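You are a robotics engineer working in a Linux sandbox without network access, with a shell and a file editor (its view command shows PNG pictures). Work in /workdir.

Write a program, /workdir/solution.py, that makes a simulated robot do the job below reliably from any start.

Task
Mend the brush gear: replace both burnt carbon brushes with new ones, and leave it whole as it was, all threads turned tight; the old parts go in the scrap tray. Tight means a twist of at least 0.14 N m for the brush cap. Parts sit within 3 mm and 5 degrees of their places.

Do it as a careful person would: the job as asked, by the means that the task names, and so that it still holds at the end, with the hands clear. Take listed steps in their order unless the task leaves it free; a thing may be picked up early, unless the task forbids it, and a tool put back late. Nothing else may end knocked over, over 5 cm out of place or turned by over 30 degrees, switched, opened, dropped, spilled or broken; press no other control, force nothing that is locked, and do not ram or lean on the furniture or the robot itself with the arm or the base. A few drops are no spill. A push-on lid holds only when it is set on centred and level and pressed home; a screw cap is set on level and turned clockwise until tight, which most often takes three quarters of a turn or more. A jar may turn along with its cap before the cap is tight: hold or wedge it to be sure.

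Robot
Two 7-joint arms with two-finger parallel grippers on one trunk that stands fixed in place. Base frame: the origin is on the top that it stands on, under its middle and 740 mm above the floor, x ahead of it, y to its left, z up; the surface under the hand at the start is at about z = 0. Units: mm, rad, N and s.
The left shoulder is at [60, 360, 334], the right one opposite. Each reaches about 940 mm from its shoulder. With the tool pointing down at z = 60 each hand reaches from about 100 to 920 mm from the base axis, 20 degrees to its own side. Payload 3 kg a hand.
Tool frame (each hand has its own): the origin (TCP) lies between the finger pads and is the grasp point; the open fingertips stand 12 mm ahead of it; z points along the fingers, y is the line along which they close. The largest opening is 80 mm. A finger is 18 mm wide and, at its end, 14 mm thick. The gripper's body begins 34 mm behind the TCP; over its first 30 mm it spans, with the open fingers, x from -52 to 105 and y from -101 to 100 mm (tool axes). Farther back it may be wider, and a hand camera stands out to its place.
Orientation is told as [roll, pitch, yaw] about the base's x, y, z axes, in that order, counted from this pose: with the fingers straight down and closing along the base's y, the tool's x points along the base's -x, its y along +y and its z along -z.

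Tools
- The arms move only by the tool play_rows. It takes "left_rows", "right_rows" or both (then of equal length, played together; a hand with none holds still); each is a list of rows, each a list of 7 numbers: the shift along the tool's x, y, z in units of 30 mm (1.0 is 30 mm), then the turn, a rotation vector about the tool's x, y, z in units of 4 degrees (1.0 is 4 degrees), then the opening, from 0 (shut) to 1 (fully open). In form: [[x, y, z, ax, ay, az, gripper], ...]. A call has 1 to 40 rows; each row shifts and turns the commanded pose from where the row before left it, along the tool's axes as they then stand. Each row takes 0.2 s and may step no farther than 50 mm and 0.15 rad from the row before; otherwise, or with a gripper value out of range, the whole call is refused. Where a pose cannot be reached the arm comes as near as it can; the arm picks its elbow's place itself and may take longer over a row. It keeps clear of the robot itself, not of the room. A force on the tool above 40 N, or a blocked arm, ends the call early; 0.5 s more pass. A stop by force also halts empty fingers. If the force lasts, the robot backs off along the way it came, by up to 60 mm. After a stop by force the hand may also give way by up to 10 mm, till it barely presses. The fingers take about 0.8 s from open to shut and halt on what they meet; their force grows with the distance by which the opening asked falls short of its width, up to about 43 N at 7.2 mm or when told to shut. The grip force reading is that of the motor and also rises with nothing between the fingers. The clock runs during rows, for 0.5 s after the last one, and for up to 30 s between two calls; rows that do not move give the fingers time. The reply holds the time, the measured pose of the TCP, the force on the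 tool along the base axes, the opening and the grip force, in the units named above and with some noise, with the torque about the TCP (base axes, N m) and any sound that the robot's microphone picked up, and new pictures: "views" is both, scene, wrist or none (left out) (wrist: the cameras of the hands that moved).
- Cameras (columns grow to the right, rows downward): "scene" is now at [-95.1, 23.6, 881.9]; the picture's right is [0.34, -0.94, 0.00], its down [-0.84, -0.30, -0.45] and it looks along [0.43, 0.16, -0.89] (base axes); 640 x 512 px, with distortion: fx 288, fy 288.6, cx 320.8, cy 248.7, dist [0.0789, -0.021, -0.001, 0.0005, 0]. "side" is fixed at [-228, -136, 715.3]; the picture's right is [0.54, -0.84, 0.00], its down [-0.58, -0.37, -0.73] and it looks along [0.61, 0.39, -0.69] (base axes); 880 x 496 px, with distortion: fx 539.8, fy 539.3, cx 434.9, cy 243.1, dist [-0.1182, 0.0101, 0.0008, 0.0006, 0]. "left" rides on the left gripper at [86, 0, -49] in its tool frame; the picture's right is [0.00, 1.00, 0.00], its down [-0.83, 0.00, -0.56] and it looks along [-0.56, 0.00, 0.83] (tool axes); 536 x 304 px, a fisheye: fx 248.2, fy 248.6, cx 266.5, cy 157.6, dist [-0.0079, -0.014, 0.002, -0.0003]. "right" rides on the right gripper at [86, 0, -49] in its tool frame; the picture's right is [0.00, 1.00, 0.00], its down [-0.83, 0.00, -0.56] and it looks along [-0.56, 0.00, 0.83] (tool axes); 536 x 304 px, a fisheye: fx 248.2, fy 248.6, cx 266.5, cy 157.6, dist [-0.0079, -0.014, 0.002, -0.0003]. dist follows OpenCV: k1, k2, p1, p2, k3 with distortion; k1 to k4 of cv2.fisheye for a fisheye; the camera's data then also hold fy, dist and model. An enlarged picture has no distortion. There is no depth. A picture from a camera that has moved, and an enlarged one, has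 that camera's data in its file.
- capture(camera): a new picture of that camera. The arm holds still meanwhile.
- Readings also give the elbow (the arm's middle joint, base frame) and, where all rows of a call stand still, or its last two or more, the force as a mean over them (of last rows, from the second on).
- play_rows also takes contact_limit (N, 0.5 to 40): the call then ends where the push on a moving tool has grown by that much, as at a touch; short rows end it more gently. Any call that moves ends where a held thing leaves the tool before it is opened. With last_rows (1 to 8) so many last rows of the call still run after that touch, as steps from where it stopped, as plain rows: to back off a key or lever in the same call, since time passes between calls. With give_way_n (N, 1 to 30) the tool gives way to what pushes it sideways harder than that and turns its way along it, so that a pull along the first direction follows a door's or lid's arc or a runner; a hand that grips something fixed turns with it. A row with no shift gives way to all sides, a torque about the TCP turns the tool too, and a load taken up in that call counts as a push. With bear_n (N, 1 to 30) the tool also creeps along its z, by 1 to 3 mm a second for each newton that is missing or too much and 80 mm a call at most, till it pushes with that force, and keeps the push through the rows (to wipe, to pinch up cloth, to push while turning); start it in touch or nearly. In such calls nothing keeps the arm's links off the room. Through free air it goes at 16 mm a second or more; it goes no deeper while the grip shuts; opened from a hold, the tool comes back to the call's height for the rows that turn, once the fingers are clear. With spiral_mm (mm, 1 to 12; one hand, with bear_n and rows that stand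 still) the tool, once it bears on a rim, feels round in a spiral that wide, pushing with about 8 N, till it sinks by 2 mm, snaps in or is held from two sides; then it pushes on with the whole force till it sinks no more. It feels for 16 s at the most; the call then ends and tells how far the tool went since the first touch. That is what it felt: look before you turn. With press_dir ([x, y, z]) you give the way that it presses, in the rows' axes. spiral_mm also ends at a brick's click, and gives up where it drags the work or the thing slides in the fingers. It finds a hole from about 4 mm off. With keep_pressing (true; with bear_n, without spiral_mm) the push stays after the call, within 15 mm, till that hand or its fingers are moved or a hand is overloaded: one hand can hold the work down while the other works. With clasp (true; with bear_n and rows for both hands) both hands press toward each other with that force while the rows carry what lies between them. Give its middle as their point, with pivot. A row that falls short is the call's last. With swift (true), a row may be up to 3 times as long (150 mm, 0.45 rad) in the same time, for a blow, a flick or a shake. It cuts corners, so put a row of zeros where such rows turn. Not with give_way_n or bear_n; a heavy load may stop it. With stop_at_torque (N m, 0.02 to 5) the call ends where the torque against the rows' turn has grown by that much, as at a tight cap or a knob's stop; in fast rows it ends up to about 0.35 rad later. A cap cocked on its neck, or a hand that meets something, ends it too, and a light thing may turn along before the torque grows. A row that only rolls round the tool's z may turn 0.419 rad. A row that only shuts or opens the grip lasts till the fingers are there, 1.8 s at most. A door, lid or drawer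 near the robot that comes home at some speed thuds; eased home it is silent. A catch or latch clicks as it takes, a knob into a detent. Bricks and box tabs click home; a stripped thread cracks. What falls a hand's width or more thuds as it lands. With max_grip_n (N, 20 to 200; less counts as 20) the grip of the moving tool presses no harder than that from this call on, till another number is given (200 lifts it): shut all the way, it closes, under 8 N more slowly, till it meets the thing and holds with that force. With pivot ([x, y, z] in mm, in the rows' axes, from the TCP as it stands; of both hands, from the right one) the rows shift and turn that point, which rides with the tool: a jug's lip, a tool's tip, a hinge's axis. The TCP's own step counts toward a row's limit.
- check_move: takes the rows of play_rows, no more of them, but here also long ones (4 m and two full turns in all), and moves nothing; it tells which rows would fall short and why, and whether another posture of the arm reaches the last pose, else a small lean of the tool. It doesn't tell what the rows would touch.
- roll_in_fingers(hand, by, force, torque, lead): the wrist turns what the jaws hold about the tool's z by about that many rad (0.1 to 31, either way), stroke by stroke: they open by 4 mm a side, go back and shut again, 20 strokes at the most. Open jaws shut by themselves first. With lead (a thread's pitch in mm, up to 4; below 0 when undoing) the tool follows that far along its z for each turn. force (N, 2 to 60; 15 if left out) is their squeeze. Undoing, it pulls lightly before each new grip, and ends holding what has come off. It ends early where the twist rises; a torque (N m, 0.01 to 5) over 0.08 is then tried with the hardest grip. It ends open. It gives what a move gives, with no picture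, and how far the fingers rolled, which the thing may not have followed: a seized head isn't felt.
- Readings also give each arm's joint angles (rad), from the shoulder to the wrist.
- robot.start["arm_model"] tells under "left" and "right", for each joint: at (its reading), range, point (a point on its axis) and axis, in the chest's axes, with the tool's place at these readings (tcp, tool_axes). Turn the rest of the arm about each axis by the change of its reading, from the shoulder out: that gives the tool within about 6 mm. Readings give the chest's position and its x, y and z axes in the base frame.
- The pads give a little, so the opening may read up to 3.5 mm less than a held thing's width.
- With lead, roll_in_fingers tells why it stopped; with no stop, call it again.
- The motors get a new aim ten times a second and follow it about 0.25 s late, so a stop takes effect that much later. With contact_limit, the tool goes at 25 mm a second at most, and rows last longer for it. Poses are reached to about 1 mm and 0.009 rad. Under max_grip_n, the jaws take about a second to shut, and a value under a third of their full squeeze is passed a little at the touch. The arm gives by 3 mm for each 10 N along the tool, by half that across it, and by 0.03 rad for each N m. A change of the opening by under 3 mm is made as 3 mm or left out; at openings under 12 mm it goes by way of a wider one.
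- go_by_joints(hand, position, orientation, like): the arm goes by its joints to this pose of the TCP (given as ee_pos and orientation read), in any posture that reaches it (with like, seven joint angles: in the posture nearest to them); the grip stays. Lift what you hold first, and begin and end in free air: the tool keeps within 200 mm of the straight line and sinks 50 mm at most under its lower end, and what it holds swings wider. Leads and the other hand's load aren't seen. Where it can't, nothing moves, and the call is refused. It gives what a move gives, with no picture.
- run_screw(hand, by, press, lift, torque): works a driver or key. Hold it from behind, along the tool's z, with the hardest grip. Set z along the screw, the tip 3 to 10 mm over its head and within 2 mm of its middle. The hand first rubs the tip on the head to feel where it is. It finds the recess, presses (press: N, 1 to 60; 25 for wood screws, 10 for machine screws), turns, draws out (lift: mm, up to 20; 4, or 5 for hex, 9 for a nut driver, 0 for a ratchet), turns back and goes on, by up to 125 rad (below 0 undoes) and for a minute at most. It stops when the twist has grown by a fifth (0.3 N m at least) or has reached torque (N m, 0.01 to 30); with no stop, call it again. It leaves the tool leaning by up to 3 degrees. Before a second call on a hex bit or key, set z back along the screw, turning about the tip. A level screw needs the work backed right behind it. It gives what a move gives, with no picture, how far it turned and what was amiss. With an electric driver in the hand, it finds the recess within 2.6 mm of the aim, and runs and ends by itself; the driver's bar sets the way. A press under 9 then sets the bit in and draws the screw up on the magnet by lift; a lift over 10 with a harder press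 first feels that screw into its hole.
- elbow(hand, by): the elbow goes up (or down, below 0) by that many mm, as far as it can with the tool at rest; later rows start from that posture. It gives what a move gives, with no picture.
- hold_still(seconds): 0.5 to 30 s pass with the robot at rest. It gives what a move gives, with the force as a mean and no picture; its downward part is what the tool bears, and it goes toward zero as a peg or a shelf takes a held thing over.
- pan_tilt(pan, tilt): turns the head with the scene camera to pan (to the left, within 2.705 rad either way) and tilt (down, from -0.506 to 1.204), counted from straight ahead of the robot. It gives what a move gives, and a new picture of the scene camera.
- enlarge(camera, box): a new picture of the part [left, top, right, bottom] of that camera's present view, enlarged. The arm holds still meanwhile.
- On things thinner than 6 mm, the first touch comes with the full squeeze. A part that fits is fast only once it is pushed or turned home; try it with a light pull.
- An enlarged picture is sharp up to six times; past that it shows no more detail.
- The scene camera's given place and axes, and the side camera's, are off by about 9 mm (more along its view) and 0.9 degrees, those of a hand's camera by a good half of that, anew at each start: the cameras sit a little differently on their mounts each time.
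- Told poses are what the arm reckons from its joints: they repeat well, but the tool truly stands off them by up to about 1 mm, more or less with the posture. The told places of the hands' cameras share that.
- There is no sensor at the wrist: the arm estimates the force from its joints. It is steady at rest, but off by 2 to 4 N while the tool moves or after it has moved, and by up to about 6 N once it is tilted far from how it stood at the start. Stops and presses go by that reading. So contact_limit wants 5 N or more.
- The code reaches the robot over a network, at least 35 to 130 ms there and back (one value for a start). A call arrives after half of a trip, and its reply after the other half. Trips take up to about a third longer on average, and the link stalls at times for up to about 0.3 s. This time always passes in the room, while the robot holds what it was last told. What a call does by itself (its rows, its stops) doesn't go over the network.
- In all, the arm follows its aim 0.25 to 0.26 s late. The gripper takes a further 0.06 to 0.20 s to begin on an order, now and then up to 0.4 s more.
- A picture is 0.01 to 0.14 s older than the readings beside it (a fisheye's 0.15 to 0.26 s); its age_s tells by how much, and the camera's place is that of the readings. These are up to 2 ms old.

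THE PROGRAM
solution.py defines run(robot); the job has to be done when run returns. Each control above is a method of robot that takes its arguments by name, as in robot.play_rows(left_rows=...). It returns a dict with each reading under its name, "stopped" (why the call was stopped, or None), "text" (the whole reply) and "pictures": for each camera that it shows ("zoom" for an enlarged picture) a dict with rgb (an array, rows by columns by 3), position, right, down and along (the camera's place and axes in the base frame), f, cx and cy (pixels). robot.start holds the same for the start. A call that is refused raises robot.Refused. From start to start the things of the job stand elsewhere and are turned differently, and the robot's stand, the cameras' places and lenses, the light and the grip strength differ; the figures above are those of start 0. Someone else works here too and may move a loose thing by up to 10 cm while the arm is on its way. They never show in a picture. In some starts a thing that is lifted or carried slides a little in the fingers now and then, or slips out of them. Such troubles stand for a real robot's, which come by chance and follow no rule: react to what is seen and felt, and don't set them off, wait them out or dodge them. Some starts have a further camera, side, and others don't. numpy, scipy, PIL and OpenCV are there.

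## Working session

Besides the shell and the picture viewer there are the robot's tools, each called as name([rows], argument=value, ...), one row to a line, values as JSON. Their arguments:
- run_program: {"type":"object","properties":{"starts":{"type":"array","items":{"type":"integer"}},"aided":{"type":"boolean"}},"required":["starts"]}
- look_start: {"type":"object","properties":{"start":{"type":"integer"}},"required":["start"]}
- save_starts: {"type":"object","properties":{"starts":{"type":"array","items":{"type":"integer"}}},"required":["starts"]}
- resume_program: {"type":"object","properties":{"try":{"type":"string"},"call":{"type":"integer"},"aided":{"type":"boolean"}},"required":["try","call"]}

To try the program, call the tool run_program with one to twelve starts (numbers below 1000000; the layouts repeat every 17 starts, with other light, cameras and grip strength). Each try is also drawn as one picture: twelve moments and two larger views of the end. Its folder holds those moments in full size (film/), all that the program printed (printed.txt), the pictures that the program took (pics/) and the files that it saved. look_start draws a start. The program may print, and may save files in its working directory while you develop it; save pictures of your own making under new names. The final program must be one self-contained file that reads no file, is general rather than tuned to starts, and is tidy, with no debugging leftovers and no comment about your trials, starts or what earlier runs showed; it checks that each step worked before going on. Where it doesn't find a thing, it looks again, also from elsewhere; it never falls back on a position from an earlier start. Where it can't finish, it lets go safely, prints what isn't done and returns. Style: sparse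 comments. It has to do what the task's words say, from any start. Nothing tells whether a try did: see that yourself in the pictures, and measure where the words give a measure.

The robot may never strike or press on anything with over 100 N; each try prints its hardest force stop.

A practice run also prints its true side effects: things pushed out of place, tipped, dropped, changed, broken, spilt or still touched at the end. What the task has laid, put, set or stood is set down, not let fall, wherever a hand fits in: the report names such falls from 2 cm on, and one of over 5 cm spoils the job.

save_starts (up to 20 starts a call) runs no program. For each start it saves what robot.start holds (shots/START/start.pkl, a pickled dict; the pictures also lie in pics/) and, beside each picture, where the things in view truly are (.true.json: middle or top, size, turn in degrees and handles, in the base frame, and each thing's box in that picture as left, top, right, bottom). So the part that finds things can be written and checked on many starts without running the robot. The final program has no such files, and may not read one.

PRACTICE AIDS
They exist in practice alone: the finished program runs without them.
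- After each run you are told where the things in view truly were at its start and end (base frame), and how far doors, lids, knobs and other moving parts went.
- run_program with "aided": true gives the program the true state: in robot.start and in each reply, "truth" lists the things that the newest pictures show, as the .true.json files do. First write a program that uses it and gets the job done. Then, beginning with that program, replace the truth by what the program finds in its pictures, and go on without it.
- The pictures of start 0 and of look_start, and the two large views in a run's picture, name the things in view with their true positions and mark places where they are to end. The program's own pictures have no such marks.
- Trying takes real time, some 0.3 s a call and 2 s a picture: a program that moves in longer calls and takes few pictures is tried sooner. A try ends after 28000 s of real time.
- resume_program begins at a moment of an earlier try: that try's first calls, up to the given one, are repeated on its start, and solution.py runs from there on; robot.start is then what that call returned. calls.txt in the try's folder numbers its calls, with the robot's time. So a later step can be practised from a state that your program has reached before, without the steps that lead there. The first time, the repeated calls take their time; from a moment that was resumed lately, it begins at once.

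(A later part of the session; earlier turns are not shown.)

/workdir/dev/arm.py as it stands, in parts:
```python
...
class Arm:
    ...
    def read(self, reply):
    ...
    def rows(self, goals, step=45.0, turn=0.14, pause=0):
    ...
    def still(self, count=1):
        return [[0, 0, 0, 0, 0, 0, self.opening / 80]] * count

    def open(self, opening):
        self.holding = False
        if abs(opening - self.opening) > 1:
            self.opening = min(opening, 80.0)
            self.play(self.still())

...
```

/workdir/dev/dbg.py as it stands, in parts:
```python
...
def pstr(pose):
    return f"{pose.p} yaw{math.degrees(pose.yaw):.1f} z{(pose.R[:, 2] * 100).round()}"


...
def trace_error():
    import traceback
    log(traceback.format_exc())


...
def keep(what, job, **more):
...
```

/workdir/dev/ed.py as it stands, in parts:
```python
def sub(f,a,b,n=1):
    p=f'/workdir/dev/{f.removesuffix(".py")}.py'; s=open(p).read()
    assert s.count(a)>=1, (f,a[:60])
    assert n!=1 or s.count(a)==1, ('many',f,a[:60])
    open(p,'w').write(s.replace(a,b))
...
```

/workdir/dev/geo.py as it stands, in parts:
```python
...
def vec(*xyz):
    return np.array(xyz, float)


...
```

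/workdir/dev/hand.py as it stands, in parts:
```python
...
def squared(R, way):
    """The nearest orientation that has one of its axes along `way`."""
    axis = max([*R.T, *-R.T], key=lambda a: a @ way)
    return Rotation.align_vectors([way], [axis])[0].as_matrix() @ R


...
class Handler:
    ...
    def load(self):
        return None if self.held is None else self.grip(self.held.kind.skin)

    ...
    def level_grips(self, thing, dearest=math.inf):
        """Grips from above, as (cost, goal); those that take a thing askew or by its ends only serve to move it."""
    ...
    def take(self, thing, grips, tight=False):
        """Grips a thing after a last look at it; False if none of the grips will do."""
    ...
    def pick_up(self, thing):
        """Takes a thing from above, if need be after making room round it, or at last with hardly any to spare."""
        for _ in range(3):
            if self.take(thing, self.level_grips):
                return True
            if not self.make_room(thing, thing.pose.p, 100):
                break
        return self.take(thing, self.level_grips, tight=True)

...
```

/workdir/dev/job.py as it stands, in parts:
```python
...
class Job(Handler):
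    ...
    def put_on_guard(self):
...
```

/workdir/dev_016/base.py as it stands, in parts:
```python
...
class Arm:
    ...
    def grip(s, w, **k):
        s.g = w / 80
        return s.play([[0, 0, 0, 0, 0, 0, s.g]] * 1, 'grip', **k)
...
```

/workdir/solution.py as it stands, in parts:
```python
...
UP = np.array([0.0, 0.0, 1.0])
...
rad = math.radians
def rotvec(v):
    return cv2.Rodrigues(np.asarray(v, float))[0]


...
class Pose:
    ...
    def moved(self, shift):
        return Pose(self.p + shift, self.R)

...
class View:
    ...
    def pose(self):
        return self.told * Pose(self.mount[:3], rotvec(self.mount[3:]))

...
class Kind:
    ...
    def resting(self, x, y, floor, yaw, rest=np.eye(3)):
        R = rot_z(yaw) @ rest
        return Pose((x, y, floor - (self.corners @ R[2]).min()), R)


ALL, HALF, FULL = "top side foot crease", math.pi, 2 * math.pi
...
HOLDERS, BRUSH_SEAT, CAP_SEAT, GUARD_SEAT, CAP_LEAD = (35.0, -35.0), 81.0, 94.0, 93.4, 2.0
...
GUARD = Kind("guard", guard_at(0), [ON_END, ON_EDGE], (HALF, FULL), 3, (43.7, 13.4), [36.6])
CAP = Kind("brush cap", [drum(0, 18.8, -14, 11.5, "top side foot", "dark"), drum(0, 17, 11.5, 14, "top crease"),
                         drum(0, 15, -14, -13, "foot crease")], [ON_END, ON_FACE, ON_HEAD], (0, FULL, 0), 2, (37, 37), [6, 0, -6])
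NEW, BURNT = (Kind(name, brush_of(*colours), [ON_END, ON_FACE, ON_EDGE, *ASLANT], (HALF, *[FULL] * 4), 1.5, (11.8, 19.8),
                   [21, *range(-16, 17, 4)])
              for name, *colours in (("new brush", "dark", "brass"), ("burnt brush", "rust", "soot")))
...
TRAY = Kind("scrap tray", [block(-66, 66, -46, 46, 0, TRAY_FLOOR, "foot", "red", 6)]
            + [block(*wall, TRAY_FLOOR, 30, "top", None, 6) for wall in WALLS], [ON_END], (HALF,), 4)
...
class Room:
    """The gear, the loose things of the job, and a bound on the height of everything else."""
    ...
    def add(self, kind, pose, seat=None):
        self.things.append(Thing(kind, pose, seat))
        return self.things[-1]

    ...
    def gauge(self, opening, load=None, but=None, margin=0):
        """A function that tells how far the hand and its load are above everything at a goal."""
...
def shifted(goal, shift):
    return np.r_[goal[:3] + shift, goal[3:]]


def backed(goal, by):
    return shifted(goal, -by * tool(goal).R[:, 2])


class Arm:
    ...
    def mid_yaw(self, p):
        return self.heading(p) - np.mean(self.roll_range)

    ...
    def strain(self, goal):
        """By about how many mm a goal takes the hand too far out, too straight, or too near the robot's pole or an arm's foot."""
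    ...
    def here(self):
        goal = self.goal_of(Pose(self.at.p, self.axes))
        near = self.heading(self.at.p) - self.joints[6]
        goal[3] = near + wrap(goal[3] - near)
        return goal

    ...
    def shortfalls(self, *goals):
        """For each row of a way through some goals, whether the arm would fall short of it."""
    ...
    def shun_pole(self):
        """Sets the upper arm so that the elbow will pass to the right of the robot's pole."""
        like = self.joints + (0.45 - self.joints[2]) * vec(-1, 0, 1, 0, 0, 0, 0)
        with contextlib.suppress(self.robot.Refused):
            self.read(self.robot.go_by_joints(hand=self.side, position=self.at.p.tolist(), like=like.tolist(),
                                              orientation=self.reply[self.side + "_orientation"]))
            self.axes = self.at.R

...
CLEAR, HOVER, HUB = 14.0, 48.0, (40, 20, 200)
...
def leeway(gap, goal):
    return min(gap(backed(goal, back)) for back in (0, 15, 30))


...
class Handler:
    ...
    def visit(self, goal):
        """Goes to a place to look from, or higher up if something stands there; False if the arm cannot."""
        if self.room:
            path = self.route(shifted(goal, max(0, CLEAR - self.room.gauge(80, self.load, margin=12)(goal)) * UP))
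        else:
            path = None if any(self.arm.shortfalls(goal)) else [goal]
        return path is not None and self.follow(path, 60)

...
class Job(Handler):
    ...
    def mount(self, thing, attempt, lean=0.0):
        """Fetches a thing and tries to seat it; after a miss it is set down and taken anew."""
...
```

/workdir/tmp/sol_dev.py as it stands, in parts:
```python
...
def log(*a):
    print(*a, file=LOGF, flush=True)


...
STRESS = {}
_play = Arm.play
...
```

```bash
cd /workdir; sed -n 55,100p runs/064_start151/calls.txt | awk '{printf "%s:%s:%s ", $1,$2,substr($4,1,5)}' | fold -w 200; echo; python - <<'X'
from PIL import Image
import json
d='runs/064_start151/pics/'
ns=['061','076','082','090','095','140']
W=Image.new('RGB',(1260,840))
for i,n in enumerate(ns):
    W.paste(Image.open(d+n+'_zoom.png').resize((420,420)),(i%3*420,i//3*420))
    print(n,[round(x) for x in json.load(open(d+n+'_zoom.json'))['position']])
W.save('tmp/m.png')
X
```

```text
55:69.4:play_ 56:71.0:check 57:73.2:play_ 58:73.5:check 59:74.8:play_ 60:76.2:play_ 61:76.3:check 62:77.9:play_ 63:79.5:play_ 64:79.5:enlar 65:79.7:check 66:81.5:play_ 67:83.1:play_ 68:84.6:play_ 69:8
4.7:enlar 70:84.9:check 71:86.6:play_ 72:88.2:play_ 73:89.9:play_ 74:91.5:play_ 75:93.1:play_ 76:93.1:enlar 77:100.8:check 78:102.2:play_ 79:103.6:play_ 80:103.7:enlar 81:104.8:play_ 82:106.8:play_ 83
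:108.7:play_ 84:111.6:play_ 85:113.5:play_ 86:114.9:elbow 87:117.8:play_ 88:119.5:play_ 89:122.5:play_ 90:123.5:play_ 91:126.4:play_ 92:128.1:play_ 93:131.1:play_ 94:132.5:play_ 95:135.5:play_ 96:137.
2:play_ 97:140.2:play_ 98:141.9:play_ 99:144.0:check 100:145.6:play_ 
061 [226, 3, 227]
076 [185, -20, 299]
082 [346, 48, 299]
090 [100, 108, 299]
095 [238, 130, 196]
140 [186, 79, 197]
```

View /workdir/tmp/m.png

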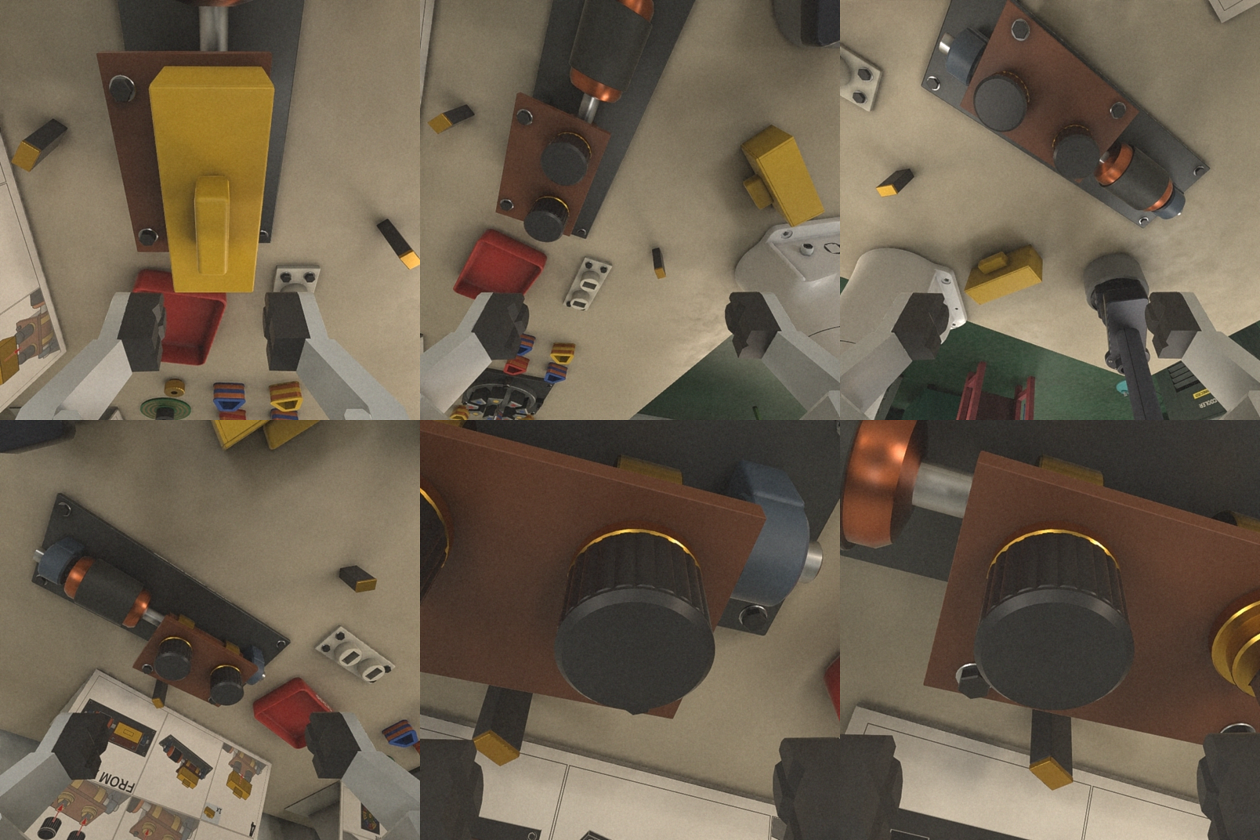

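```bash
cd /workdir; bash build.sh; wc -l solution.py; cat build.sh; cat final.py | head -60; cat dev/dbg_end.py | head -80; sed -n 80,200p dev/dbg.py
```

```text
attr? 1096 job __dict__
unused: ['VERBOSE', 'TRUTH']
1906 solution.py
cd /workdir; cat dev/{geo,fit,shapes,coarse,calib,sight,room,arm,dbg,hand,job,dbg_end}.py > solution.py; python -m pyflakes solution.py 2>/dev/null || python -m py_compile solution.py
python dev/lint.py
# builds the final solution.py from the dev parts, without the hooks
import re,ast
src=''.join(open(f'/workdir/dev/{f}.py').read() for f in 'geo fit shapes coarse calib sight room arm hand job'.split())
def sub(a,b):
    global src
    assert src.count(a)==1,(a,src.count(a)); src=src.replace(a,b)
sub('''        for thing in [self.tray] + self.new:
            trace_pose("seen", self, thing.kind, thing.pose)
''','')
sub('except Lost as why:','except Lost:')
sub('''        self.force = vec(*reply[self.side + "_force"])
        self.torque = vec(*reply[self.side + "_wrist_torque"])
''','')
src=re.sub(r'(?m)^ *trace\w*\(.*\n','',src)
assert 'trace' not in src
head='''"""Replaces the two carbon brushes of a brush gear with the right hand, guided by its camera and by feel."""
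'''
src=head+src
ast.parse(src)
open('/workdir/solution.py','w').write(src)
print(len(src.splitlines()),'lines; longest',max(map(len,src.splitlines())))


_run = run


def run(robot):
    try:
        _run(Counting(robot))
    except Exception:
        import traceback
        log(traceback.format_exc()); print(traceback.format_exc().strip().split('\n')[-1])
    log('SITS', job.arm.pic_no, thing.kind.name, pose.p - thing.pose.p, f'{share:.2f} {score:.2f}', pose.p, tstr(job, thing.kind, pose.p))
    keep('sits', job, kind=thing.kind.name)


def keep(what, job, **more):
    import pickle
    P = lambda p: None if p is None else (p.p, p.R)
    r = job.room
    d = dict(what=what, call=CALLS[0], at=P(job.arm.at), width=job.arm.width, mount=job.arm.mount, grip=P(job.grip), truth=job.arm.truth, **more)
    if r is not None:
        d.update(gear=P(r.gear), tint=r.tint, things=[(t.kind.name, P(t.pose)) for t in r.things])
        if what == 'step' and 'guard' in more['name']: d['bound'] = r.bound.astype(np.int16)
    with open('keep.pkl', 'ab') as f: pickle.dump(d, f)


def trace_holder(job, k, holder, share):
    log('HOLDER', k, (holder.p - job.room.holders[k].p) @ job.arm.axes, f'{share:.2f}')


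def trace_step(job, name):
    log('STEP', name, job.arm.reply['time'], 'call', CALLS[0])
    keep('step', job, name=name)
    STRESS.update(job=job, step=name)
    if STRESS.get('tip'): _tip(job, name)
    if STRESS.get('lane') and name == 'fitting new brush 1': _lane(job)
    if name == 'end': print('end', job.arm.reply['time'])


CALLS = [0]


class Counting:
    def __init__(self, robot):
        self._r = robot

    def __getattr__(self, name):
        f = getattr(self._r, name)
        if name in ('start', 'Refused'): return f
        def call(**k):
            CALLS[0] += 1
            r = f(**k)
            if name == 'enlarge':
                Arm.truth = r.get('truth', []); Arm.pic_no = CALLS[0]
            return r
        return call


Arm.truth = []
STRESS = {}
_play = Arm.play
_rng = np.random.default_rng()


def _stress(self, rows, **options):
    job = STRESS.get('job')
    if job and self.holding and job.held and not options and len(rows) > 3 and abs(self.here[4]) < 0.1 and abs(rows[0][5]) < 3:
        key = (STRESS['step'], job.held.kind.name)
        if key not in STRESS and _rng.random() < STRESS["p"].get(key[1], 0) / 3:
            STRESS[key] = 1
            k = _rng.integers(1, len(rows))
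            _play(self, rows[:k])
            log('NOTE TEST DROP', key, self.at.p); print('test drop', key[0], self.at.p.round())
            self.read(self.robot.play_rows(right_rows=[[0] * 6 + [(self.width + 10) / 80]] * 2))
            return _play(self, self.still(2))
    return _play(self, rows, **options)


def _tip(job, name):
    thing = {'screwing on cap 1': job.caps and job.caps[0], 'screwing on cap 2': job.caps and job.caps[1]}.get(name)
    if not thing: return
    real = job.slanted_grips
    try:
        if thing.kind is GUARD:
            job.slanted_grips = lambda t: [(0, job.arm.goal(grip_point(t, t.kind.hold, rad(48)), t.pose.yaw + s * HALF / 2, rad(48))) for s in (-1, 1)] if upright(t.pose) else real(t)
        elif name[-1] == '2':
            job.slanted_grips = lambda t: [(0, job.arm.goal(g[:3], g[3] + HALF * lying(t.pose), g[4])) for c, g in real(t)]
        for _ in range(5):
            if upright(thing.pose) or name[-1] == '2' and lying(thing.pose):
                job.insist(thing, lambda: job.turn_up(thing))
        log('NOTE TEST TIPPED', pstr(thing.pose)); print('test tipped', name, pstr(thing.pose))
    except Trouble as why:
        trace_error(); print('test tip failed', why)
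        if job.held: job.park(None, job.as_held())
    job.__dict__.pop('slanted_grips', None)


def _lane(job):
    b = job.new[0]
    job.insist(b, lambda: job.fetch(b, rad(25)))
    g = job.arm.goal(job.room.gear([_rng.uniform(-40, 50), _rng.uniform(-100, -85), 60]), rad(-45 + _rng.uniform(-15, 15)), rad(22))
    lift = max(0, 6 - job.room.gauge(30, job.load, margin=-1)(g))
    job.travel(shifted(g, 60 * UP)); job.arm.go(shifted(g, lift * UP), step=5, contact_limit=8)
    log('NOTE TEST LANE', g, lift); print('test lane', job.room.gear.local(g[:3]).round(), round(lift))
    job.arm.open(36); job.arm.play(job.arm.still(3))
    job.arm.go(shifted(job.arm.here, 80 * UP))
    job.find(b)
    print('lane local', job.room.gear.local(b.pose.p).round())


Arm.play = _stress
STRESS['lane'] = False
STRESS['tip'] = False
STRESS['p'] = {}
```

run_program(starts=[151])

```text
start 151: the program ran to its end; ended at 589 s after 406 calls; force stops 2, the hardest at 40 N; side effects: none; picture: runs/065_start151/film.png
truly, at the start (base frame, mm): new carbon brush middle [382.0, -24.0, 23.0], turned -84.0 degrees; new carbon brush middle [241.0, 256.0, 23.0], turned 0.0 degrees; brush guard middle [290.0, 64.0, 104.0], turned -135.0 degrees; scrap top [490.0, 194.0, 4.0], turned -147.0 degrees; leaflet middle [556.0, -63.0, 133.0], turned -142.0 degrees; scrap tray middle [490.0, 194.0, 15.0], turned -147.0 degrees; yellow coil middle [523.0, 460.0, 12.0], turned -116.0 degrees; blue coil middle [590.0, 392.0, 12.0], turned -139.0 degrees; hand nut middle [633.0, 315.0, 8.0], turned -135.0 degrees
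truly, at the end (base frame, mm): new carbon brush middle [314.0, 88.0, 81.0], turned -135.0 degrees; new carbon brush middle [265.0, 39.0, 81.0], turned 45.0 degrees; brush guard middle [290.0, 64.0, 104.0], turned -135.0 degrees; burnt carbon brush middle [471.0, 178.0, 27.0], turned -135.0 degrees; burnt carbon brush middle [513.0, 206.0, 27.0], turned -135.0 degrees; scrap top [490.0, 194.0, 4.0], turned -147.0 degrees; leaflet middle [556.0, -63.0, 133.0], turned -142.0 degrees; scrap tray middle [490.0, 194.0, 15.0], turned -147.0 degrees
slid guard 526.1
MISS guard
slid guard 548.9
MISS guard
end 589.1
```

```bash
cd /workdir; ls shots | head -30 | tr '\n' ' '; ls dev | tr '\n' ' '; grep -n "def level_grips" -A22 dev/hand.py; grep -n "def seize" -A22 dev/hand.py; cat dev/ed.py
```

```text
0 1 10 11 12 13 14 15 16 2 3 4 5 6 7 8 9 arm.py base.py calib.py coarse.py dbg.py dbg_end.py e1.py e10.py e11.py e12.py e13.py e2.py e20.py e21.py e22.py e23.py e24.py e25.py e26.py e27.py e28.py e29.py e3.py e4.py e5.py e6.py e7.py e8.py e9.py ed.py exp_elbow.py exp_slant.py fit.py geo.py geo_old.py hand.py job.py k1.py lint.py mont.py off.py room.py shapes.py sight.py sim.py t1.py t10.py t11.py t12.py t13.py t14.py t15.py t16.py t17.py t18.py t19.py t2.py t20.py t21.py t22.py t23.py t24.py t25.py t26.py t27.py t28.py t3.py t30.py t31.py t32.py t33.py t34.py t35.py t36.py t37.py t38.py t4.py t40.py t41.py t42.py t43.py t44.py t45.py t46.py t47.py t48.py t49.py t5.py t6.py t60.py t61.py t62.py t63.py t64.py t65.py t66.py t67.py t68.py t69.py t7.py t70.py t71.py t72.py t73.py t8.py t9.py v1.py v2.py v3.py v4.py v5.py v6.py 207:    def level_grips(self, thing, dearest=math.inf):
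208-        """Grips from above, as (cost, goal); those that take a thing askew or by its ends only serve to move it."""
209-        arm, kind, pose = self.arm, thing.kind, thing.pose
210-        if kind is CAP and not lying(pose):
211-            ways = [(0, arm.mid_yaw(pose.p) + rad(turn), 0) for turn in range(-120, 121, 30)]
212-        else:
213-            most = 0 if kind in (GUARD, CAP) else 45 if upright(pose) else 30
214-            # A cap is hollow: by its ends it is taken high up, at the rim.
215-            ways = [(cost + 4 * bool(skew) + abs(skew) / 30, math.atan2(side[1], side[0]) + rad(turn + skew), lift)
216-                    for side, cost, lift in zip(pose.R.T, (0.5, 0, 4) if kind is GUARD else (0, 0.5, 4), (0, 0, 13 * (kind is CAP)))
217-                    if abs(side[2]) < 0.72 for turn in (90, -90) for skew in range(-most, most + 1, 15)]
218-        return [(total, arm.goal(grip_point(thing, along, pitch) + lift * UP, yaw, pitch))
219-                for cost, yaw, lift in ways for along in (kind.holds if lying(pose) else [kind.hold])
220-                for pitch in np.radians([0, 12, -12, 18, 25, -25, 35, -35])
221-                if (total := cost + lying(pose) * abs(along) / 12 + 7 * abs(pitch)) < dearest]
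222-
223-    def square_grips(self, thing):
224-        return self.level_grips(thing, 1)
225-
226-    def slanted_grips(self, thing):
227-        """The grips that let the wrist turn a thing a quarter toward upright; it must not lean toward the shoulder."""
228-        pose, slant = thing.pose, rad(35 if thing.kind is CAP else 48)
229-        yaws = [math.atan2(pose.R[1, 2], pose.R[0, 2])] if lying(pose) else np.radians(np.arange(0, 360, 30))
277:    def seize(self, thing, goal):
278-        arm, kind, width = self.arm, thing.kind, spanned(thing, goal)
279-        try:
280-            arm.go(backed(goal, 30))
281-            arm.go(goal, step=5, contact_limit=12)
282-            if np.linalg.norm(arm.at.p - goal[:3]) > 3:
283-                self.barred.append(goal)
284-                raise Lost(f"the fingers cannot get round a {kind.name}")
285-            arm.shut(min(width, *kind.widths), width)
286-        except Lost:
287-            self.let_go(width)
288-            raise
289-        grip = arm.at.inv() * thing.pose
290-        # The jaws centre and square what they shut on, unless it jams on its corners.
291-        self.askew = kind is not CAP and not -3.5 < arm.width - kind.widths[abs(grip.R[1, :2]).argmax()] < 1
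292-        R = grip.R if self.askew else squared(grip.R, vec(0, 1, 0))
293-        self.held, self.grip, thing.pose = thing, Pose(grip.p * [1, 0, 1], R), None
294-
295-    def let_go(self, width, back=40):
296-        self.arm.open(width + 18)
297-        self.held = None
298-        self.arm.go(backed(self.arm.here, back), step=20)
299-
def sub(f,a,b,n=1):
    p=f'/workdir/dev/{f.removesuffix(".py")}.py'; s=open(p).read()
    assert s.count(a)>=1, (f,a[:60])
    assert n!=1 or s.count(a)==1, ('many',f,a[:60])
    open(p,'w').write(s.replace(a,b))
def between(f,a,b,new):
    p=f'/workdir/dev/{f.removesuffix(".py")}.py'; s=open(p).read()
    i=s.index(a); j=s.index(b,i) if b else len(s)
    open(p,'w').write(s[:i]+new+s[j:])
```

```bash
cd /workdir; cat > resume.sh <<'X'
# resume.sh FILE : dev build + a Job rebuilt from a keep.pkl, for resume_program
cd /workdir; cat dev/{geo,fit,shapes,coarse,calib,sight,room,arm,dbg,hand,job}.py > solution.py; cat >> solution.py <<'Y'

import pickle
class Proxy(Counting):
    def __init__(self, robot, layout):
        self._r = robot
        s = pickle.load(open(f'/workdir/shots/{layout}/start.pkl', 'rb'))
        self.start = {**s, **robot.capture(camera='right'), **robot.hold_still(seconds=0.5)}
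        self.start['pictures'] = robot.capture(camera='right')['pictures']
def rebuild(robot, run, step, layout):
    recs = []
    with open(f'/workdir/runs/{run}/keep.pkl', 'rb') as f:
        try:
            while 1: recs.append(pickle.load(f))
        except EOFError: pass
    d = [r for r in recs if r['what'] == 'step' and r['name'] == step][0]
    job = Job(Proxy(robot, layout))
    job.arm.mount[:] = d['mount']; job.arm.opening = job.arm.width
    room = job.room = Room(Pose(*d['gear']), d['tint'], job.arm.shoulder)
    room.bound = [r for r in recs if 'bound' in r][-1]['bound'].astype(np.float32)
    kinds = {k.name: k for k in (GUARD, CAP, NEW, BURNT, TRAY)}
    ts = [room.add(kinds[n], p and Pose(*p)) for n, p in d['things']]
    job.guard, job.caps, job.burnt, job.tray, job.new = ts[0], ts[1:3], ts[3:5], ts[5], ts[6:8]
    job.guard.seat = room.gear.moved(GUARD_SEAT * UP)
    for k in (0, 1):
        job.caps[k].seat = room.holders[k].moved(CAP_SEAT * UP)
        if job.new[k].pose.p[2] > 70: job.new[k].seat = job.new[k].pose
    STRESS.update(job=job, step=step)
    return job
Y
cat $1 >> solution.py; python -m py_compile solution.py
X
cat > dev/e30.py <<'X'
def run(robot):
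    job = rebuild(robot, '065_start151', 'putting the guard back', 15)
    g = job.guard
    g.pose = GUARD.resting(68, 176, 0, rad(-72), rotvec([-HALF / 2, 0, 0]))
    print(pstr(g.pose))
    arm = job.arm
    print(job.visit(np.r_[job.room.gear(HUB), arm.mid_yaw(job.room.gear(HUB)), 0])); arm.shun_pole()
    for end in (42, 0, -42):
        at = np.r_[g.pose([end, 0, 10.6 * (end == 0)])[:2], 39]
        for turn in (0, 180):
            for skew in (-30, -15, 0, 15, 30):
                out = []
                for pitch in (-35, -25, -12, 0, 12, 25, 35):
                    goal = arm.goal(at, g.pose.yaw + rad(turn + skew), rad(pitch))
                    s = arm.shortfalls(np.r_[arm.here[:3], goal[3:]], shifted(backed(goal, HOVER), 80 * UP), backed(goal, HOVER), goal)
                    gap = leeway(job.room.gauge(66, but=g), goal)
                    out.append(f"{'ok' if not any(s) else '--' if s[-1] else '..'}{arm.strain(goal):4.0f}{'!' if gap < 0.5 else ' '}")
                print(end, turn, skew, ' '.join(out))
X
bash resume.sh dev/e30.py
```

```text
(no output)
```

resume_program(try="064_start151", call=437)

```text
start 151: the program ran to its end; ended at 639 s after 198 calls; force stops 0; side effects: none; picture: runs/066_start151/film.png
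truly, at the start (base frame, mm): new carbon brush middle [382.0, -24.0, 23.0], turned -84.0 degrees; new carbon brush middle [241.0, 256.0, 23.0], turned 0.0 degrees; brush guard middle [290.0, 64.0, 104.0], turned -135.0 degrees; scrap top [490.0, 194.0, 4.0], turned -147.0 degrees; leaflet middle [556.0, -63.0, 133.0], turned -142.0 degrees; scrap tray middle [490.0, 194.0, 15.0], turned -147.0 degrees; yellow coil middle [523.0, 460.0, 12.0], turned -116.0 degrees; blue coil middle [590.0, 392.0, 12.0], turned -139.0 degrees; hand nut middle [633.0, 315.0, 8.0], turned -135.0 degrees
truly, at the end (base frame, mm): new carbon brush middle [315.0, 89.0, 81.0], turned 45.0 degrees; new carbon brush middle [265.0, 39.0, 81.0], turned 45.0 degrees; brush cap middle [315.0, 88.0, 94.0], turned -128.0 degrees; brush cap middle [265.0, 39.0, 94.0], turned -62.0 degrees; brush guard middle [68.0, 176.0, 24.0], turned -72.0 degrees; burnt carbon brush middle [469.0, 179.0, 27.0], turned -135.0 degrees; burnt carbon brush middle [512.0, 208.0, 27.0], turned -135.0 degrees; scrap top [491.0, 194.0, 4.0], turned -147.0 degrees; scrap tray middle [491.0, 194.0, 15.0], turned -147.0 degrees; leaflet middle [556.0, -63.0, 133.0], turned -142.0 degrees; hand nut middle [633.0, 315.0, 8.0], turned -135.0 degrees; blue coil middle [590.0, 392.0, 12.0], turned -139.0 degrees
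[ 68.  176.   23.5] yaw-72.0 z[95. 31.  0.]
True
42 0 -30 -- 124  --  97  --  60  ok  65  ok  71  ok  78  ok  84 
42 0 -15 -- 135! -- 104  --  72  ok  65  ok  62  ok  58  ..  54 
42 0 0 -- 129! -- 100  --  75  ok  65  ok  53  ok  38  ok  51 
42 0 15 -- 109  --  97  --  82  --  65  --  61  --  61  --  82 
42 0 30 -- 123  -- 109  --  88  --  68  ok  68  ok  73  ok 102 
42 180 -30 --  84! ok  78  ok  71  ok  65  ok  60  ..  97  -- 124 
42 180 -15 ok  54  ok  58  ok  62  ok  65  ok  68  -- 104  -- 135 
42 180 0 ok  51  ok  38  ok  53  ok  65  ok  75  -- 100  -- 129 
42 180 15 ok  82  ok  57  ok  45  ok  65  ok  82  --  97  -- 109 
42 180 30 ok 102  ok  73  ok  39  ok  65  ok  88  -- 109  -- 123 
0 0 -30 -- 197! -- 197  -- 182  -- 151  -- 101  ok  80  ok  86 
0 0 -15 -- 268! -- 267  -- 244  -- 200  -- 137  ok  62  ok  59 
0 0 0 -- 232! -- 232  -- 213  -- 176  -- 119  ok  44  ok  49 
0 0 15 -- 147! -- 129  -- 113  --  93  --  60  --  60  --  79 
0 0 30 -- 122! -- 110  --  89  --  69  ok  69  ok  72  ok 101 
0 180 -30 --  86! ok  80  ok  73  ok  68  ok  99  -- 139  -- 164 
0 180 -15 ok  59  ok  62  ok  65  ok  68  -- 102  -- 147  -- 178 
0 180 0 ok  49  ok  44  ok  57  ok  68  -- 101  -- 143  -- 171 
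0 180 15 ok  79  ok  56  ok  50  ok  68  --  96  -- 129  -- 147 
0 180 30 ok 101  ok  72  ok  45  ok  68  --  89  -- 110  -- 122 
-42 0 -30 -- 367  -- 367  -- 354  -- 324  -- 271  -- 190  -- 116 
-42 0 -15 -- 403  -- 403  -- 384  -- 344  -- 283  -- 197  -- 120 
-42 0 0 -- 281  -- 281  -- 277  -- 262  -- 228  -- 165  -- 101 
-42 0 15 -- 157  -- 152  -- 149  -- 149  -- 138  -- 105  --  74 
-42 0 30 -- 198! -- 175  -- 140  -- 107  --  74  --  74  --  97 
-42 180 -30 -- 104  ok  97  --  90  --  96  -- 139  -- 181  -- 207 
-42 180 -15 ok  79  ok  80  --  82  --  96  -- 139  -- 184  -- 214 
-42 180 0 ok  55  ok  64  --  74  --  96  -- 136  -- 172  -- 189 
-42 180 15 ok  74  ok  52  ok  67  --  96  -- 129  -- 152  -- 157 
-42 180 30 --  97  --  69  --  74  -- 107  -- 140  -- 175  -- 198
```

```bash
cd /workdir/dev; python - <<'X'
from ed import *
sub('hand','''    def square_grips(self, thing):
''','''    def any_grips(self, thing):
        """The level grips and, to move the guard out of a tight corner, grips across its body near either end."""
        grips, pose = self.level_grips(thing), thing.pose
        if thing.kind is GUARD:
            z = pose(GUARD.shape[0].corners)[:, 2].max() - 8
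            grips += [(5 + abs(skew) / 15 + 7 * rad(outward),
                       self.arm.goal(np.r_[pose([end, 0, 0])[:2], z], pose.yaw + rad(turn + skew), rad(outward) * way * np.sign(end)))
                      for end in (-42, 42) for turn, way in ((0, 1), (180, -1))
                      for skew in range(-30, 31, 15) for outward in (0, 12, 25, 35)]
        return grips

    def square_grips(self, thing):
''')
sub('hand','''            if self.take(thing, self.level_grips):
                return True''','''            if self.take(thing, self.any_grips):
                return True''')
sub('hand','return self.take(thing, self.level_grips, tight=True)','return self.take(thing, self.any_grips, tight=True)')
sub('hand','''        R = grip.R if self.askew else squared(grip.R, vec(0, 1, 0))
        self.held, self.grip, thing.pose = thing, Pose(grip.p * [1, 0, 1], R), None''','''        R = grip.R if self.askew and kind is not GUARD else squared(grip.R, vec(0, 1, 0))
        self.held, self.grip, thing.pose = thing, Pose(R @ grip.R.T @ grip.p * [1, 0, 1], R), None''')
X
cd ..; cat > dev/e31.py <<'X'
def run(robot):
    job = rebuild(robot, '065_start151', 'putting the guard back', 15)
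    g = job.guard
    g.pose = GUARD.resting(68, 176, 0, rad(-72), rotvec([-HALF / 2, 0, 0]))
    try:
        job.put_on_guard()
        print('done', job.arm.reply['time'])
    except Exception as e:
        trace_error(); print(e)
X
bash resume.sh dev/e31.py
```

```text
(no output)
```

resume_program(try="064_start151", call=437)

```text
start 151: the program ran to its end; ended at 720 s after 87 calls; force stops 0; side effects: none; picture: runs/067_start151/film.png
truly, at the start (base frame, mm): new carbon brush middle [382.0, -24.0, 23.0], turned -84.0 degrees; new carbon brush middle [241.0, 256.0, 23.0], turned 0.0 degrees; brush guard middle [290.0, 64.0, 104.0], turned -135.0 degrees; scrap top [490.0, 194.0, 4.0], turned -147.0 degrees; leaflet middle [556.0, -63.0, 133.0], turned -142.0 degrees; scrap tray middle [490.0, 194.0, 15.0], turned -147.0 degrees; yellow coil middle [523.0, 460.0, 12.0], turned -116.0 degrees; blue coil middle [590.0, 392.0, 12.0], turned -139.0 degrees; hand nut middle [633.0, 315.0, 8.0], turned -135.0 degrees
truly, at the end (base frame, mm): brush cap middle [265.0, 39.0, 94.0], turned -62.0 degrees; brush guard middle [290.0, 64.0, 104.0], turned 45.0 degrees; burnt carbon brush middle [469.0, 179.0, 27.0], turned -135.0 degrees; burnt carbon brush middle [512.0, 208.0, 27.0], turned -135.0 degrees; scrap top [491.0, 194.0, 4.0], turned -147.0 degrees; scrap tray middle [491.0, 194.0, 15.0], turned -147.0 degrees; leaflet middle [556.0, -63.0, 133.0], turned -142.0 degrees
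done 719.5
```

```bash
cd /workdir; grep -v '^ ' runs/067_start151/log.txt | cut -c1-200; grep -c short runs/067_start151/log.txt; grep '^  t' runs/067_start151/log.txt | cut -c1-170 | head -60
```

```text
NOTE grips 1
NOTE grips 54
GLANCE 17 guard [ 68.  176.   23.5] yaw-72.0 z[95. 31.  0.] -> [ 57.6 172.   23.5] yaw108.1 z[95. 31.  0.] 0.77 
NOTE grips 52
GLANCE 20 guard [ 57.6 172.   23.5] yaw-71.9 z[95. 31.  0.] -> [ 57.2 172.   23.5] yaw108.0 z[95. 31.  0.] 0.77 
NOTE grips 1
GLANCE 39 guard [160.  202.   23.5] yaw-72.0 z[95. 31. -0.] -> [159.3 202.1  23.5] yaw107.5 z[95. 30.  0.] 0.68 
NOTE grips 64
GLANCE 66 guard [232.  202.   19.4] yaw147.5 z[  0.   0. 100.] -> [232.1 200.5  19.4] yaw147.5 z[  0.   0. 100.] 0.77 
GRIP 76 guard [-0.8  0.  36. ] -> [0.1 0.5 0.8] -0.0 0.66 0.75  [289.   64.3 146.6] yaw45.3 z[ -0.  -0. 100.] 
SITS 84 guard [ 0.1 -0.5 -0.5] 0.91 0.81 [288.9  63.2  92.9] 
6
  t613.8 n6 p[269.2  46.8 200.5] y207.9 p-0.1 w46.3 f[-0.5 -1.5 -0.2] tz0.06 e[  72. -294.  654.] j0.8,0.1,0.7 
  t615.6 n6 p[278.   61.2 200.2] y160.4 p-0.1 w46.3 f[ 0.7 -2.2 -1. ] tz0.06 e[  92. -288.  651.] j0.8,0.0,0.7 
  t617.4 n6 p[285.8  76.5 200. ] y112.9 p-0.1 w46.3 f[-0.3 -2.5 -0.4] tz-0.01 e[ 112. -283.  647.] j0.8,-0.1,0.7 
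  t619.0 n5 p[293.1  89.1 199.9] y73.4 p-0.0 w46.3 f[ 0.2 -1.3 -0.1] tz0.01 e[ 126. -277.  643.] j0.7,-0.1,0.7 
  t620.6 n5 p[300.8 101.5 199.8] y33.8 p-0.0 w46.3 f[-0.7 -1.3 -0.1] tz0.16 e[ 138. -269.  638.] j0.7,-0.1,0.7 
  t622.1 n5 p[303.9 106.1 200.3] y18.0 p0.0 w46.3 f[-0.4 -0.9 -1. ] tz0.0 e[ 141. -266.  636.] j0.6,-0.1,0.7 
  t623.3 n0 p[304.  106.2 200. ] y17.9 p0.2 w46.3 f[-0.9 -1.9 -0.5] tz0.07 e[ 136. -263.  637.] j0.5,-0.1,0.7 SHUN
  t625.5 n6 p[192.5 120.6 200. ] y62.9 p0.1 w62.4 f[-0.5 -0.7 -1.7] tz0.08 e[  99. -268.  645.] j0.7,-0.1,0.7 
  t627.3 n6 p[ 81.2 135.7 200.2] y108.0 p0.0 w62.4 f[ 0.7 -2.3 -0.6] tz-0.09 e[  79. -265.  646.] j0.8,-0.1,0.7 
  t628.9 n5 p[ 80.8 135.5  87.5] y108.0 p0.0 w62.4 f[ 0.5 -0.6 -1.2] tz0.06 e[ 136. -190.  603.] j0.6,-0.4,0.5 
  t631.3 n4 p[ 71.  132.5  87.4] y108.1 p0.0 w62.4 f[ 0.4 -0.4 -0.3] tz0.02 e[ 144. -192.  601.] j0.6,-0.5,0.5 
  t632.9 n1 p[ 70.  132.3  68.1] y108.0 p0.0 w62.4 f[ 0.3 -1.7 -0.1] tz-0.01 e[ 149. -179.  591.] j0.6,-0.6,0.5 
  t634.6 n6 p[ 70.4 132.1  39.5] y108.0 p0.0 w62.4 f[-0.7 -1.2  0.8] tz-0.03 e[ 154. -159.  574.] j0.5,-0.7,0.4 {'contact_limit': 12}
  t636.0 n2 p[ 70.8 131.5  39.2] y108.0 p0.0 w39.6 f[-0.8 -0.8  0.7] tz-0.08 e[ 154. -160.  574.] j0.5,-0.7,0.4 {'max_grip_n': 200}
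  t639.6 n3 p[ 70.4 131.9  51.8] y108.0 p0.0 w39.6 f[ 1.2 -2.2 -1.9] tz-0.1 e[ 152. -168.  581.] j0.5,-0.6,0.4 
  t641.1 n4 p[138.3 150.9  67.4] y108.0 p-0.1 w39.6 f[-0.3 -1.4 -0.6] tz-0.01 e[ 175. -180.  581.] j0.6,-0.6,0.5 
  t643.5 n4 p[172.8 160.9  67.3] y108.0 p-0.1 w39.6 f[-0.8 -2.1 -0.9] tz-0.01 e[ 171. -175.  579.] j0.5,-0.5,0.5 
  t645.0 n5 p[173.2 162.3  51. ] y108.0 p-0.1 w39.6 f[ 0.9 -1.4 -1.2] tz0.02 e[ 176. -165.  569.] j0.4,-0.5,0.5 {'contact_limit': 8}
  t647.7 n16 p[173.3 161.8  39.5] y108.0 p-0.1 w39.6 f[-0.4 -1.7  0.1] tz0.08 e[ 178. -159.  562.] j0.4,-0.5,0.4 {'contact_limit': 6} stopped in row 10 (right hand): the 
  t648.7 n1 p[173.4 161.8  39.4] y108.0 p-0.1 w57.6 f[-0.1 -1.4 -0.1] tz0.08 e[ 179. -159.  562.] j0.4,-0.5,0.4 
  t649.6 n2 p[174.2 160.6  79.6] y108.0 p-0.1 w57.6 f[ 0.4 -1.9 -0.2] tz0.12 e[ 169. -182.  585.] j0.5,-0.4,0.5 
  t652.7 n6 p[198.  190.6  79.2] y66.5 p22.1 w67.4 f[-0.4 -1.9 -1.6] tz0.01 e[ 150. -124.  541.] j0.2,-0.0,1.1 
  t654.4 n5 p[219.5 215.   79.8] y31.9 p40.6 w67.4 f[-0.7 -3.1 -3. ] tz-0.08 e[ 195. -102.  482.] j0.2,0.3,1.4 
  t656.0 n5 p[227.4 225.   55.2] y18.0 p48.0 w67.4 f[-1.  -2.  -3.1] tz0.03 e[ 218. -100.  454.] j0.2,0.4,1.4 
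  t657.1 n1 p[216.1 219.9  43.8] y17.5 p48.0 w67.4 f[-0.6 -2.6 -1.9] tz0.06 e[ 215. -100.  457.] j0.2,0.4,1.4 
  t659.1 n7 p[193.9 212.4  23.2] y17.5 p48.0 w67.4 f[-1.  -0.4 -2.5] tz0.19 e[211. -98. 457.] j0.2,0.5,1.3 {'contact_limit': 12}
  t661.0 n2 p[194.  212.5  23.4] y17.5 p48.0 w43.7 f[-1.2 -0.3 -2. ] tz0.21 e[211. -98. 457.] j0.2,0.5,1.3 {'max_grip_n': 200}
  t664.0 n3 p[193.7 212.7  35.1] y17.5 p48.0 w43.7 f[-0.1 -0.7 -4.4] tz0.04 e[ 210. -101.  464.] j0.2,0.5,1.3 
  t666.2 n6 p[265.5 143.5 116.4] y17.5 p48.0 w43.7 f[-1.2 -0.9 -3.8] tz-0.1 e[ 217. -152.  531.] j0.1,0.4,1.5 
  t668.0 n6 p[268.  142.4 182.1] y32.1 p42.0 w43.7 f[-0.5 -1.8 -2.9] tz0.04 e[ 195. -164.  558.] j0.2,0.3,1.6 
  t669.8 n6 p[271.7 137.9 181.6] y76.1 p24.0 w43.7 f[ 0.  -2.  -0.7] tz-0.14 e[ 157. -185.  592.] j0.2,-0.1,1.3 
  t671.6 n6 p[277.9 133.5 182.5] y120.1 p6.0 w43.7 f[ 0.8 -1.5 -0.7] tz-0.04 e[ 138. -233.  625.] j0.3,-0.2,0.8 
  t673.4 n6 p[283.  129.6 182. ] y164.1 p-12.0 w43.7 f[ 0.3 -1.2 -2. ] tz0.11 e[ 152. -245.  625.] j0.5,0.2,0.8 
  t675.2 n6 p[288.3 124.8 182.3] y208.1 p-30.0 w43.7 f[ 0.5 -0.5 -2.8] tz0.07 e[ 211. -216.  585.] j0.5,0.1,1.3 
  t678.0 n5 p[291.6 122.3 182.1] y237.5 p-42.0 w43.7 f[-0.3 -1.1 -2.3] tz-0.01 e[ 199. -154.  546.] j0.3,-0.0,1.7 
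  t679.5 n5 p[232.2 202.8 178.4] y237.5 p-42.0 w43.7 f[-0.2 -1.3 -2. ] tz-0.09 e[ 190. -109.  497.] j0.3,-0.0,1.8 
  t681.1 n5 p[232.3 202.2  83.8] y237.5 p-42.0 w43.7 f[-0.5 -1.5 -2.5] tz0.05 e[196. -90. 458.] j0.3,-0.0,1.6 
  t682.7 n5 p[232.6 202.3  68.2] y237.5 p-42.0 w43.7 f[ 0.8 -1.2 -1.9] tz0.0 e[197. -87. 449.] j0.3,-0.0,1.6 {'contact_limit': 8}
  t685.7 n17 p[232.1 201.9  55.3] y237.5 p-42.0 w43.7 f[ 0.4 -2.6 -1. ] tz0.01 e[199. -85. 443.] j0.3,-0.0,1.6 {'contact_limit': 6} stopped in row 12 (right hand): the fo
  t686.7 n1 p[231.8 200.9  55.4] y237.5 p-42.0 w61.7 f[ 0.5 -0.3 -1.8] tz0.04 e[199. -86. 444.] j0.3,-0.0,1.6 
  t687.7 n2 p[245.5 223.3  84.7] y237.5 p-42.0 w61.7 f[ 0.6 -1.6 -2. ] tz-0.05 e[198. -80. 429.] j0.3,-0.1,1.7 
  t690.0 n6 p[242.7 217.2 104.3] y209.8 p-29.1 w37.7 f[ 0.3 -1.6 -1.9] tz-0.05 e[ 198. -131.  521.] j0.3,0.1,1.2 
  t691.7 n6 p[236.1 207.8 104.5] y168.2 p-9.7 w37.7 f[-0.7 -0.2 -1.4] tz0.05 e[ 147. -158.  575.] j0.1,0.2,0.7 
  t693.5 n6 p[233.2 202.9 104.5] y147.5 p0.0 w37.7 f[ 0.4 -0.7 -0.4] tz0.13 e[ 114. -152.  580.] j-0.1,0.1,0.6 
  t694.8 n1 p[231.5 200.5  85.7] y147.5 p-0.0 w37.7 f[ 0.  -0.7 -0.3] tz0.13 e[ 116. -144.  573.] j-0.1,0.1,0.6 
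  t696.6 n6 p[232.5 200.3  56.1] y147.5 p-0.0 w37.7 f[ 0.  -1.7  0.3] tz0.1 e[ 121. -130.  557.] j-0.1,0.1,0.5 {'contact_limit': 12}
  t697.9 n2 p[232.8 200.1  55.4] y147.5 p-0.0 w13.4 f[-0.1 -1.4 -0.1] tz0.09 e[ 121. -130.  557.] j-0.1,0.1,0.5 {'max_grip_n': 200}
  t699.1 n3 p[232.4 200.2  67.7] y147.5 p-0.0 w13.4 f[ 0.8 -0.1 -2.1] tz-0.02 e[ 120. -136.  564.] j-0.1,0.1,0.5 
  t700.8 n5 p[236.6 189.7 183.5] y139.7 p0.0 w13.4 f[ 0.6  0.  -0.9] tz-0.02 e[ 103. -199.  615.] j-0.1,0.0,0.8 
  t702.5 n5 p[257.8 137.2 184.5] y100.3 p0.0 w13.4 f[ 1.3  0.2 -1.5] tz0.02 e[ 101. -230.  631.] j-0.2,0.0,0.7 
  t704.0 n5 p[279.7  84.3 183.8] y60.9 p0.0 w13.4 f[ 0.2  0.5 -2. ] tz0.08 e[ 102. -262.  643.] j-0.2,0.0,0.7 
  t705.6 n5 p[288.9  63.3 183.4] y45.1 p0.0 w13.4 f[ 0.2 -1.3 -1.3] tz0.05 e[ 102. -275.  646.] j-0.3,0.0,0.6 
  t707.3 n1 p[288.1  63.1 174.6] y45.1 p0.0 w13.4 f[-0.2 -1.6 -0.1] tz0.11 e[ 103. -269.  645.] j-0.3,0.0,0.6 
  t709.3 n7 p[289.4  62.4 139.7] y45.1 p0.0 w13.4 f[ 0.3 -1.   0.1] tz0.15 e[ 105. -241.  635.] j-0.3,0.1,0.5 {'contact_limit': 8}
  t712.0 n11 p[289.4  63.7 131.3] y45.1 p0.0 w13.4 f[ 3.  -1.4 -0.2] tz0.05 e[ 106. -234.  632.] j-0.3,0.1,0.5 {'contact_limit': 8} stopped in row 11 (right hand): the fo
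  t714.1 n8 p[289.4  63.9 130.4] y45.1 p0.0 w13.4 f[ 1.3 -2.6 17. ] tz0.07 e[ 107. -233.  631.] j-0.3,0.1,0.5 {'bear_n': 18}
  t716.3 n8 p[290.   64.  129.6] y45.1 p0.0 w13.4 f[ 1.6 -5.2 25. ] tz0.04 e[ 107. -232.  631.] j-0.3,0.1,0.5 {'bear_n': 26} heard: snap
  t718.1 n1 p[290.   64.  129.5] y45.1 p0.0 w31.4 f[ 0.4 -1.7  0.8] tz0.02 e[ 107. -232.  631.] j-0.3,0.1,0.5 
  t719.5 n4 p[288.7  62.3 188.8] y45.1 p0.0 w31.4 f[ 0.5 -1.6 -1.3] tz-0.09 e[ 101. -279.  648.] j-0.3,0.0,0.7 
```

```bash
cd /workdir/dev; python - <<'X'
from ed import *
sub('dbg','''            _play(self, rows[:k])
            log('NOTE TEST DROP', key, self.at.p); print('test drop', key[0], self.at.p.round())
            self.read(self.robot.play_rows(right_rows=[[0] * 6 + [(self.width + 10) / 80]] * 2))
            return _play(self, self.still(2))''','''            rows = np.array(rows, float); rows[k - 1:, 6] = (self.width + 10) / 80
            self.holding = False
            _play(self, rows)
            self.holding = True
            log('NOTE TEST DROP', key, self.at.p); print('test drop', key[0], self.at.p.round())
            return _play(self, self.still(2))''')
sub('dbg',"STRESS['p'] = {}","STRESS['p'] = {'guard': 2.0, 'brush cap': 0.5, 'new brush': 0.4, 'burnt brush': 0.2}")
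X
cd ..; bash build.sh
```

```text
attr? 1098 job __dict__
unused: ['VERBOSE', 'TRUTH']
```

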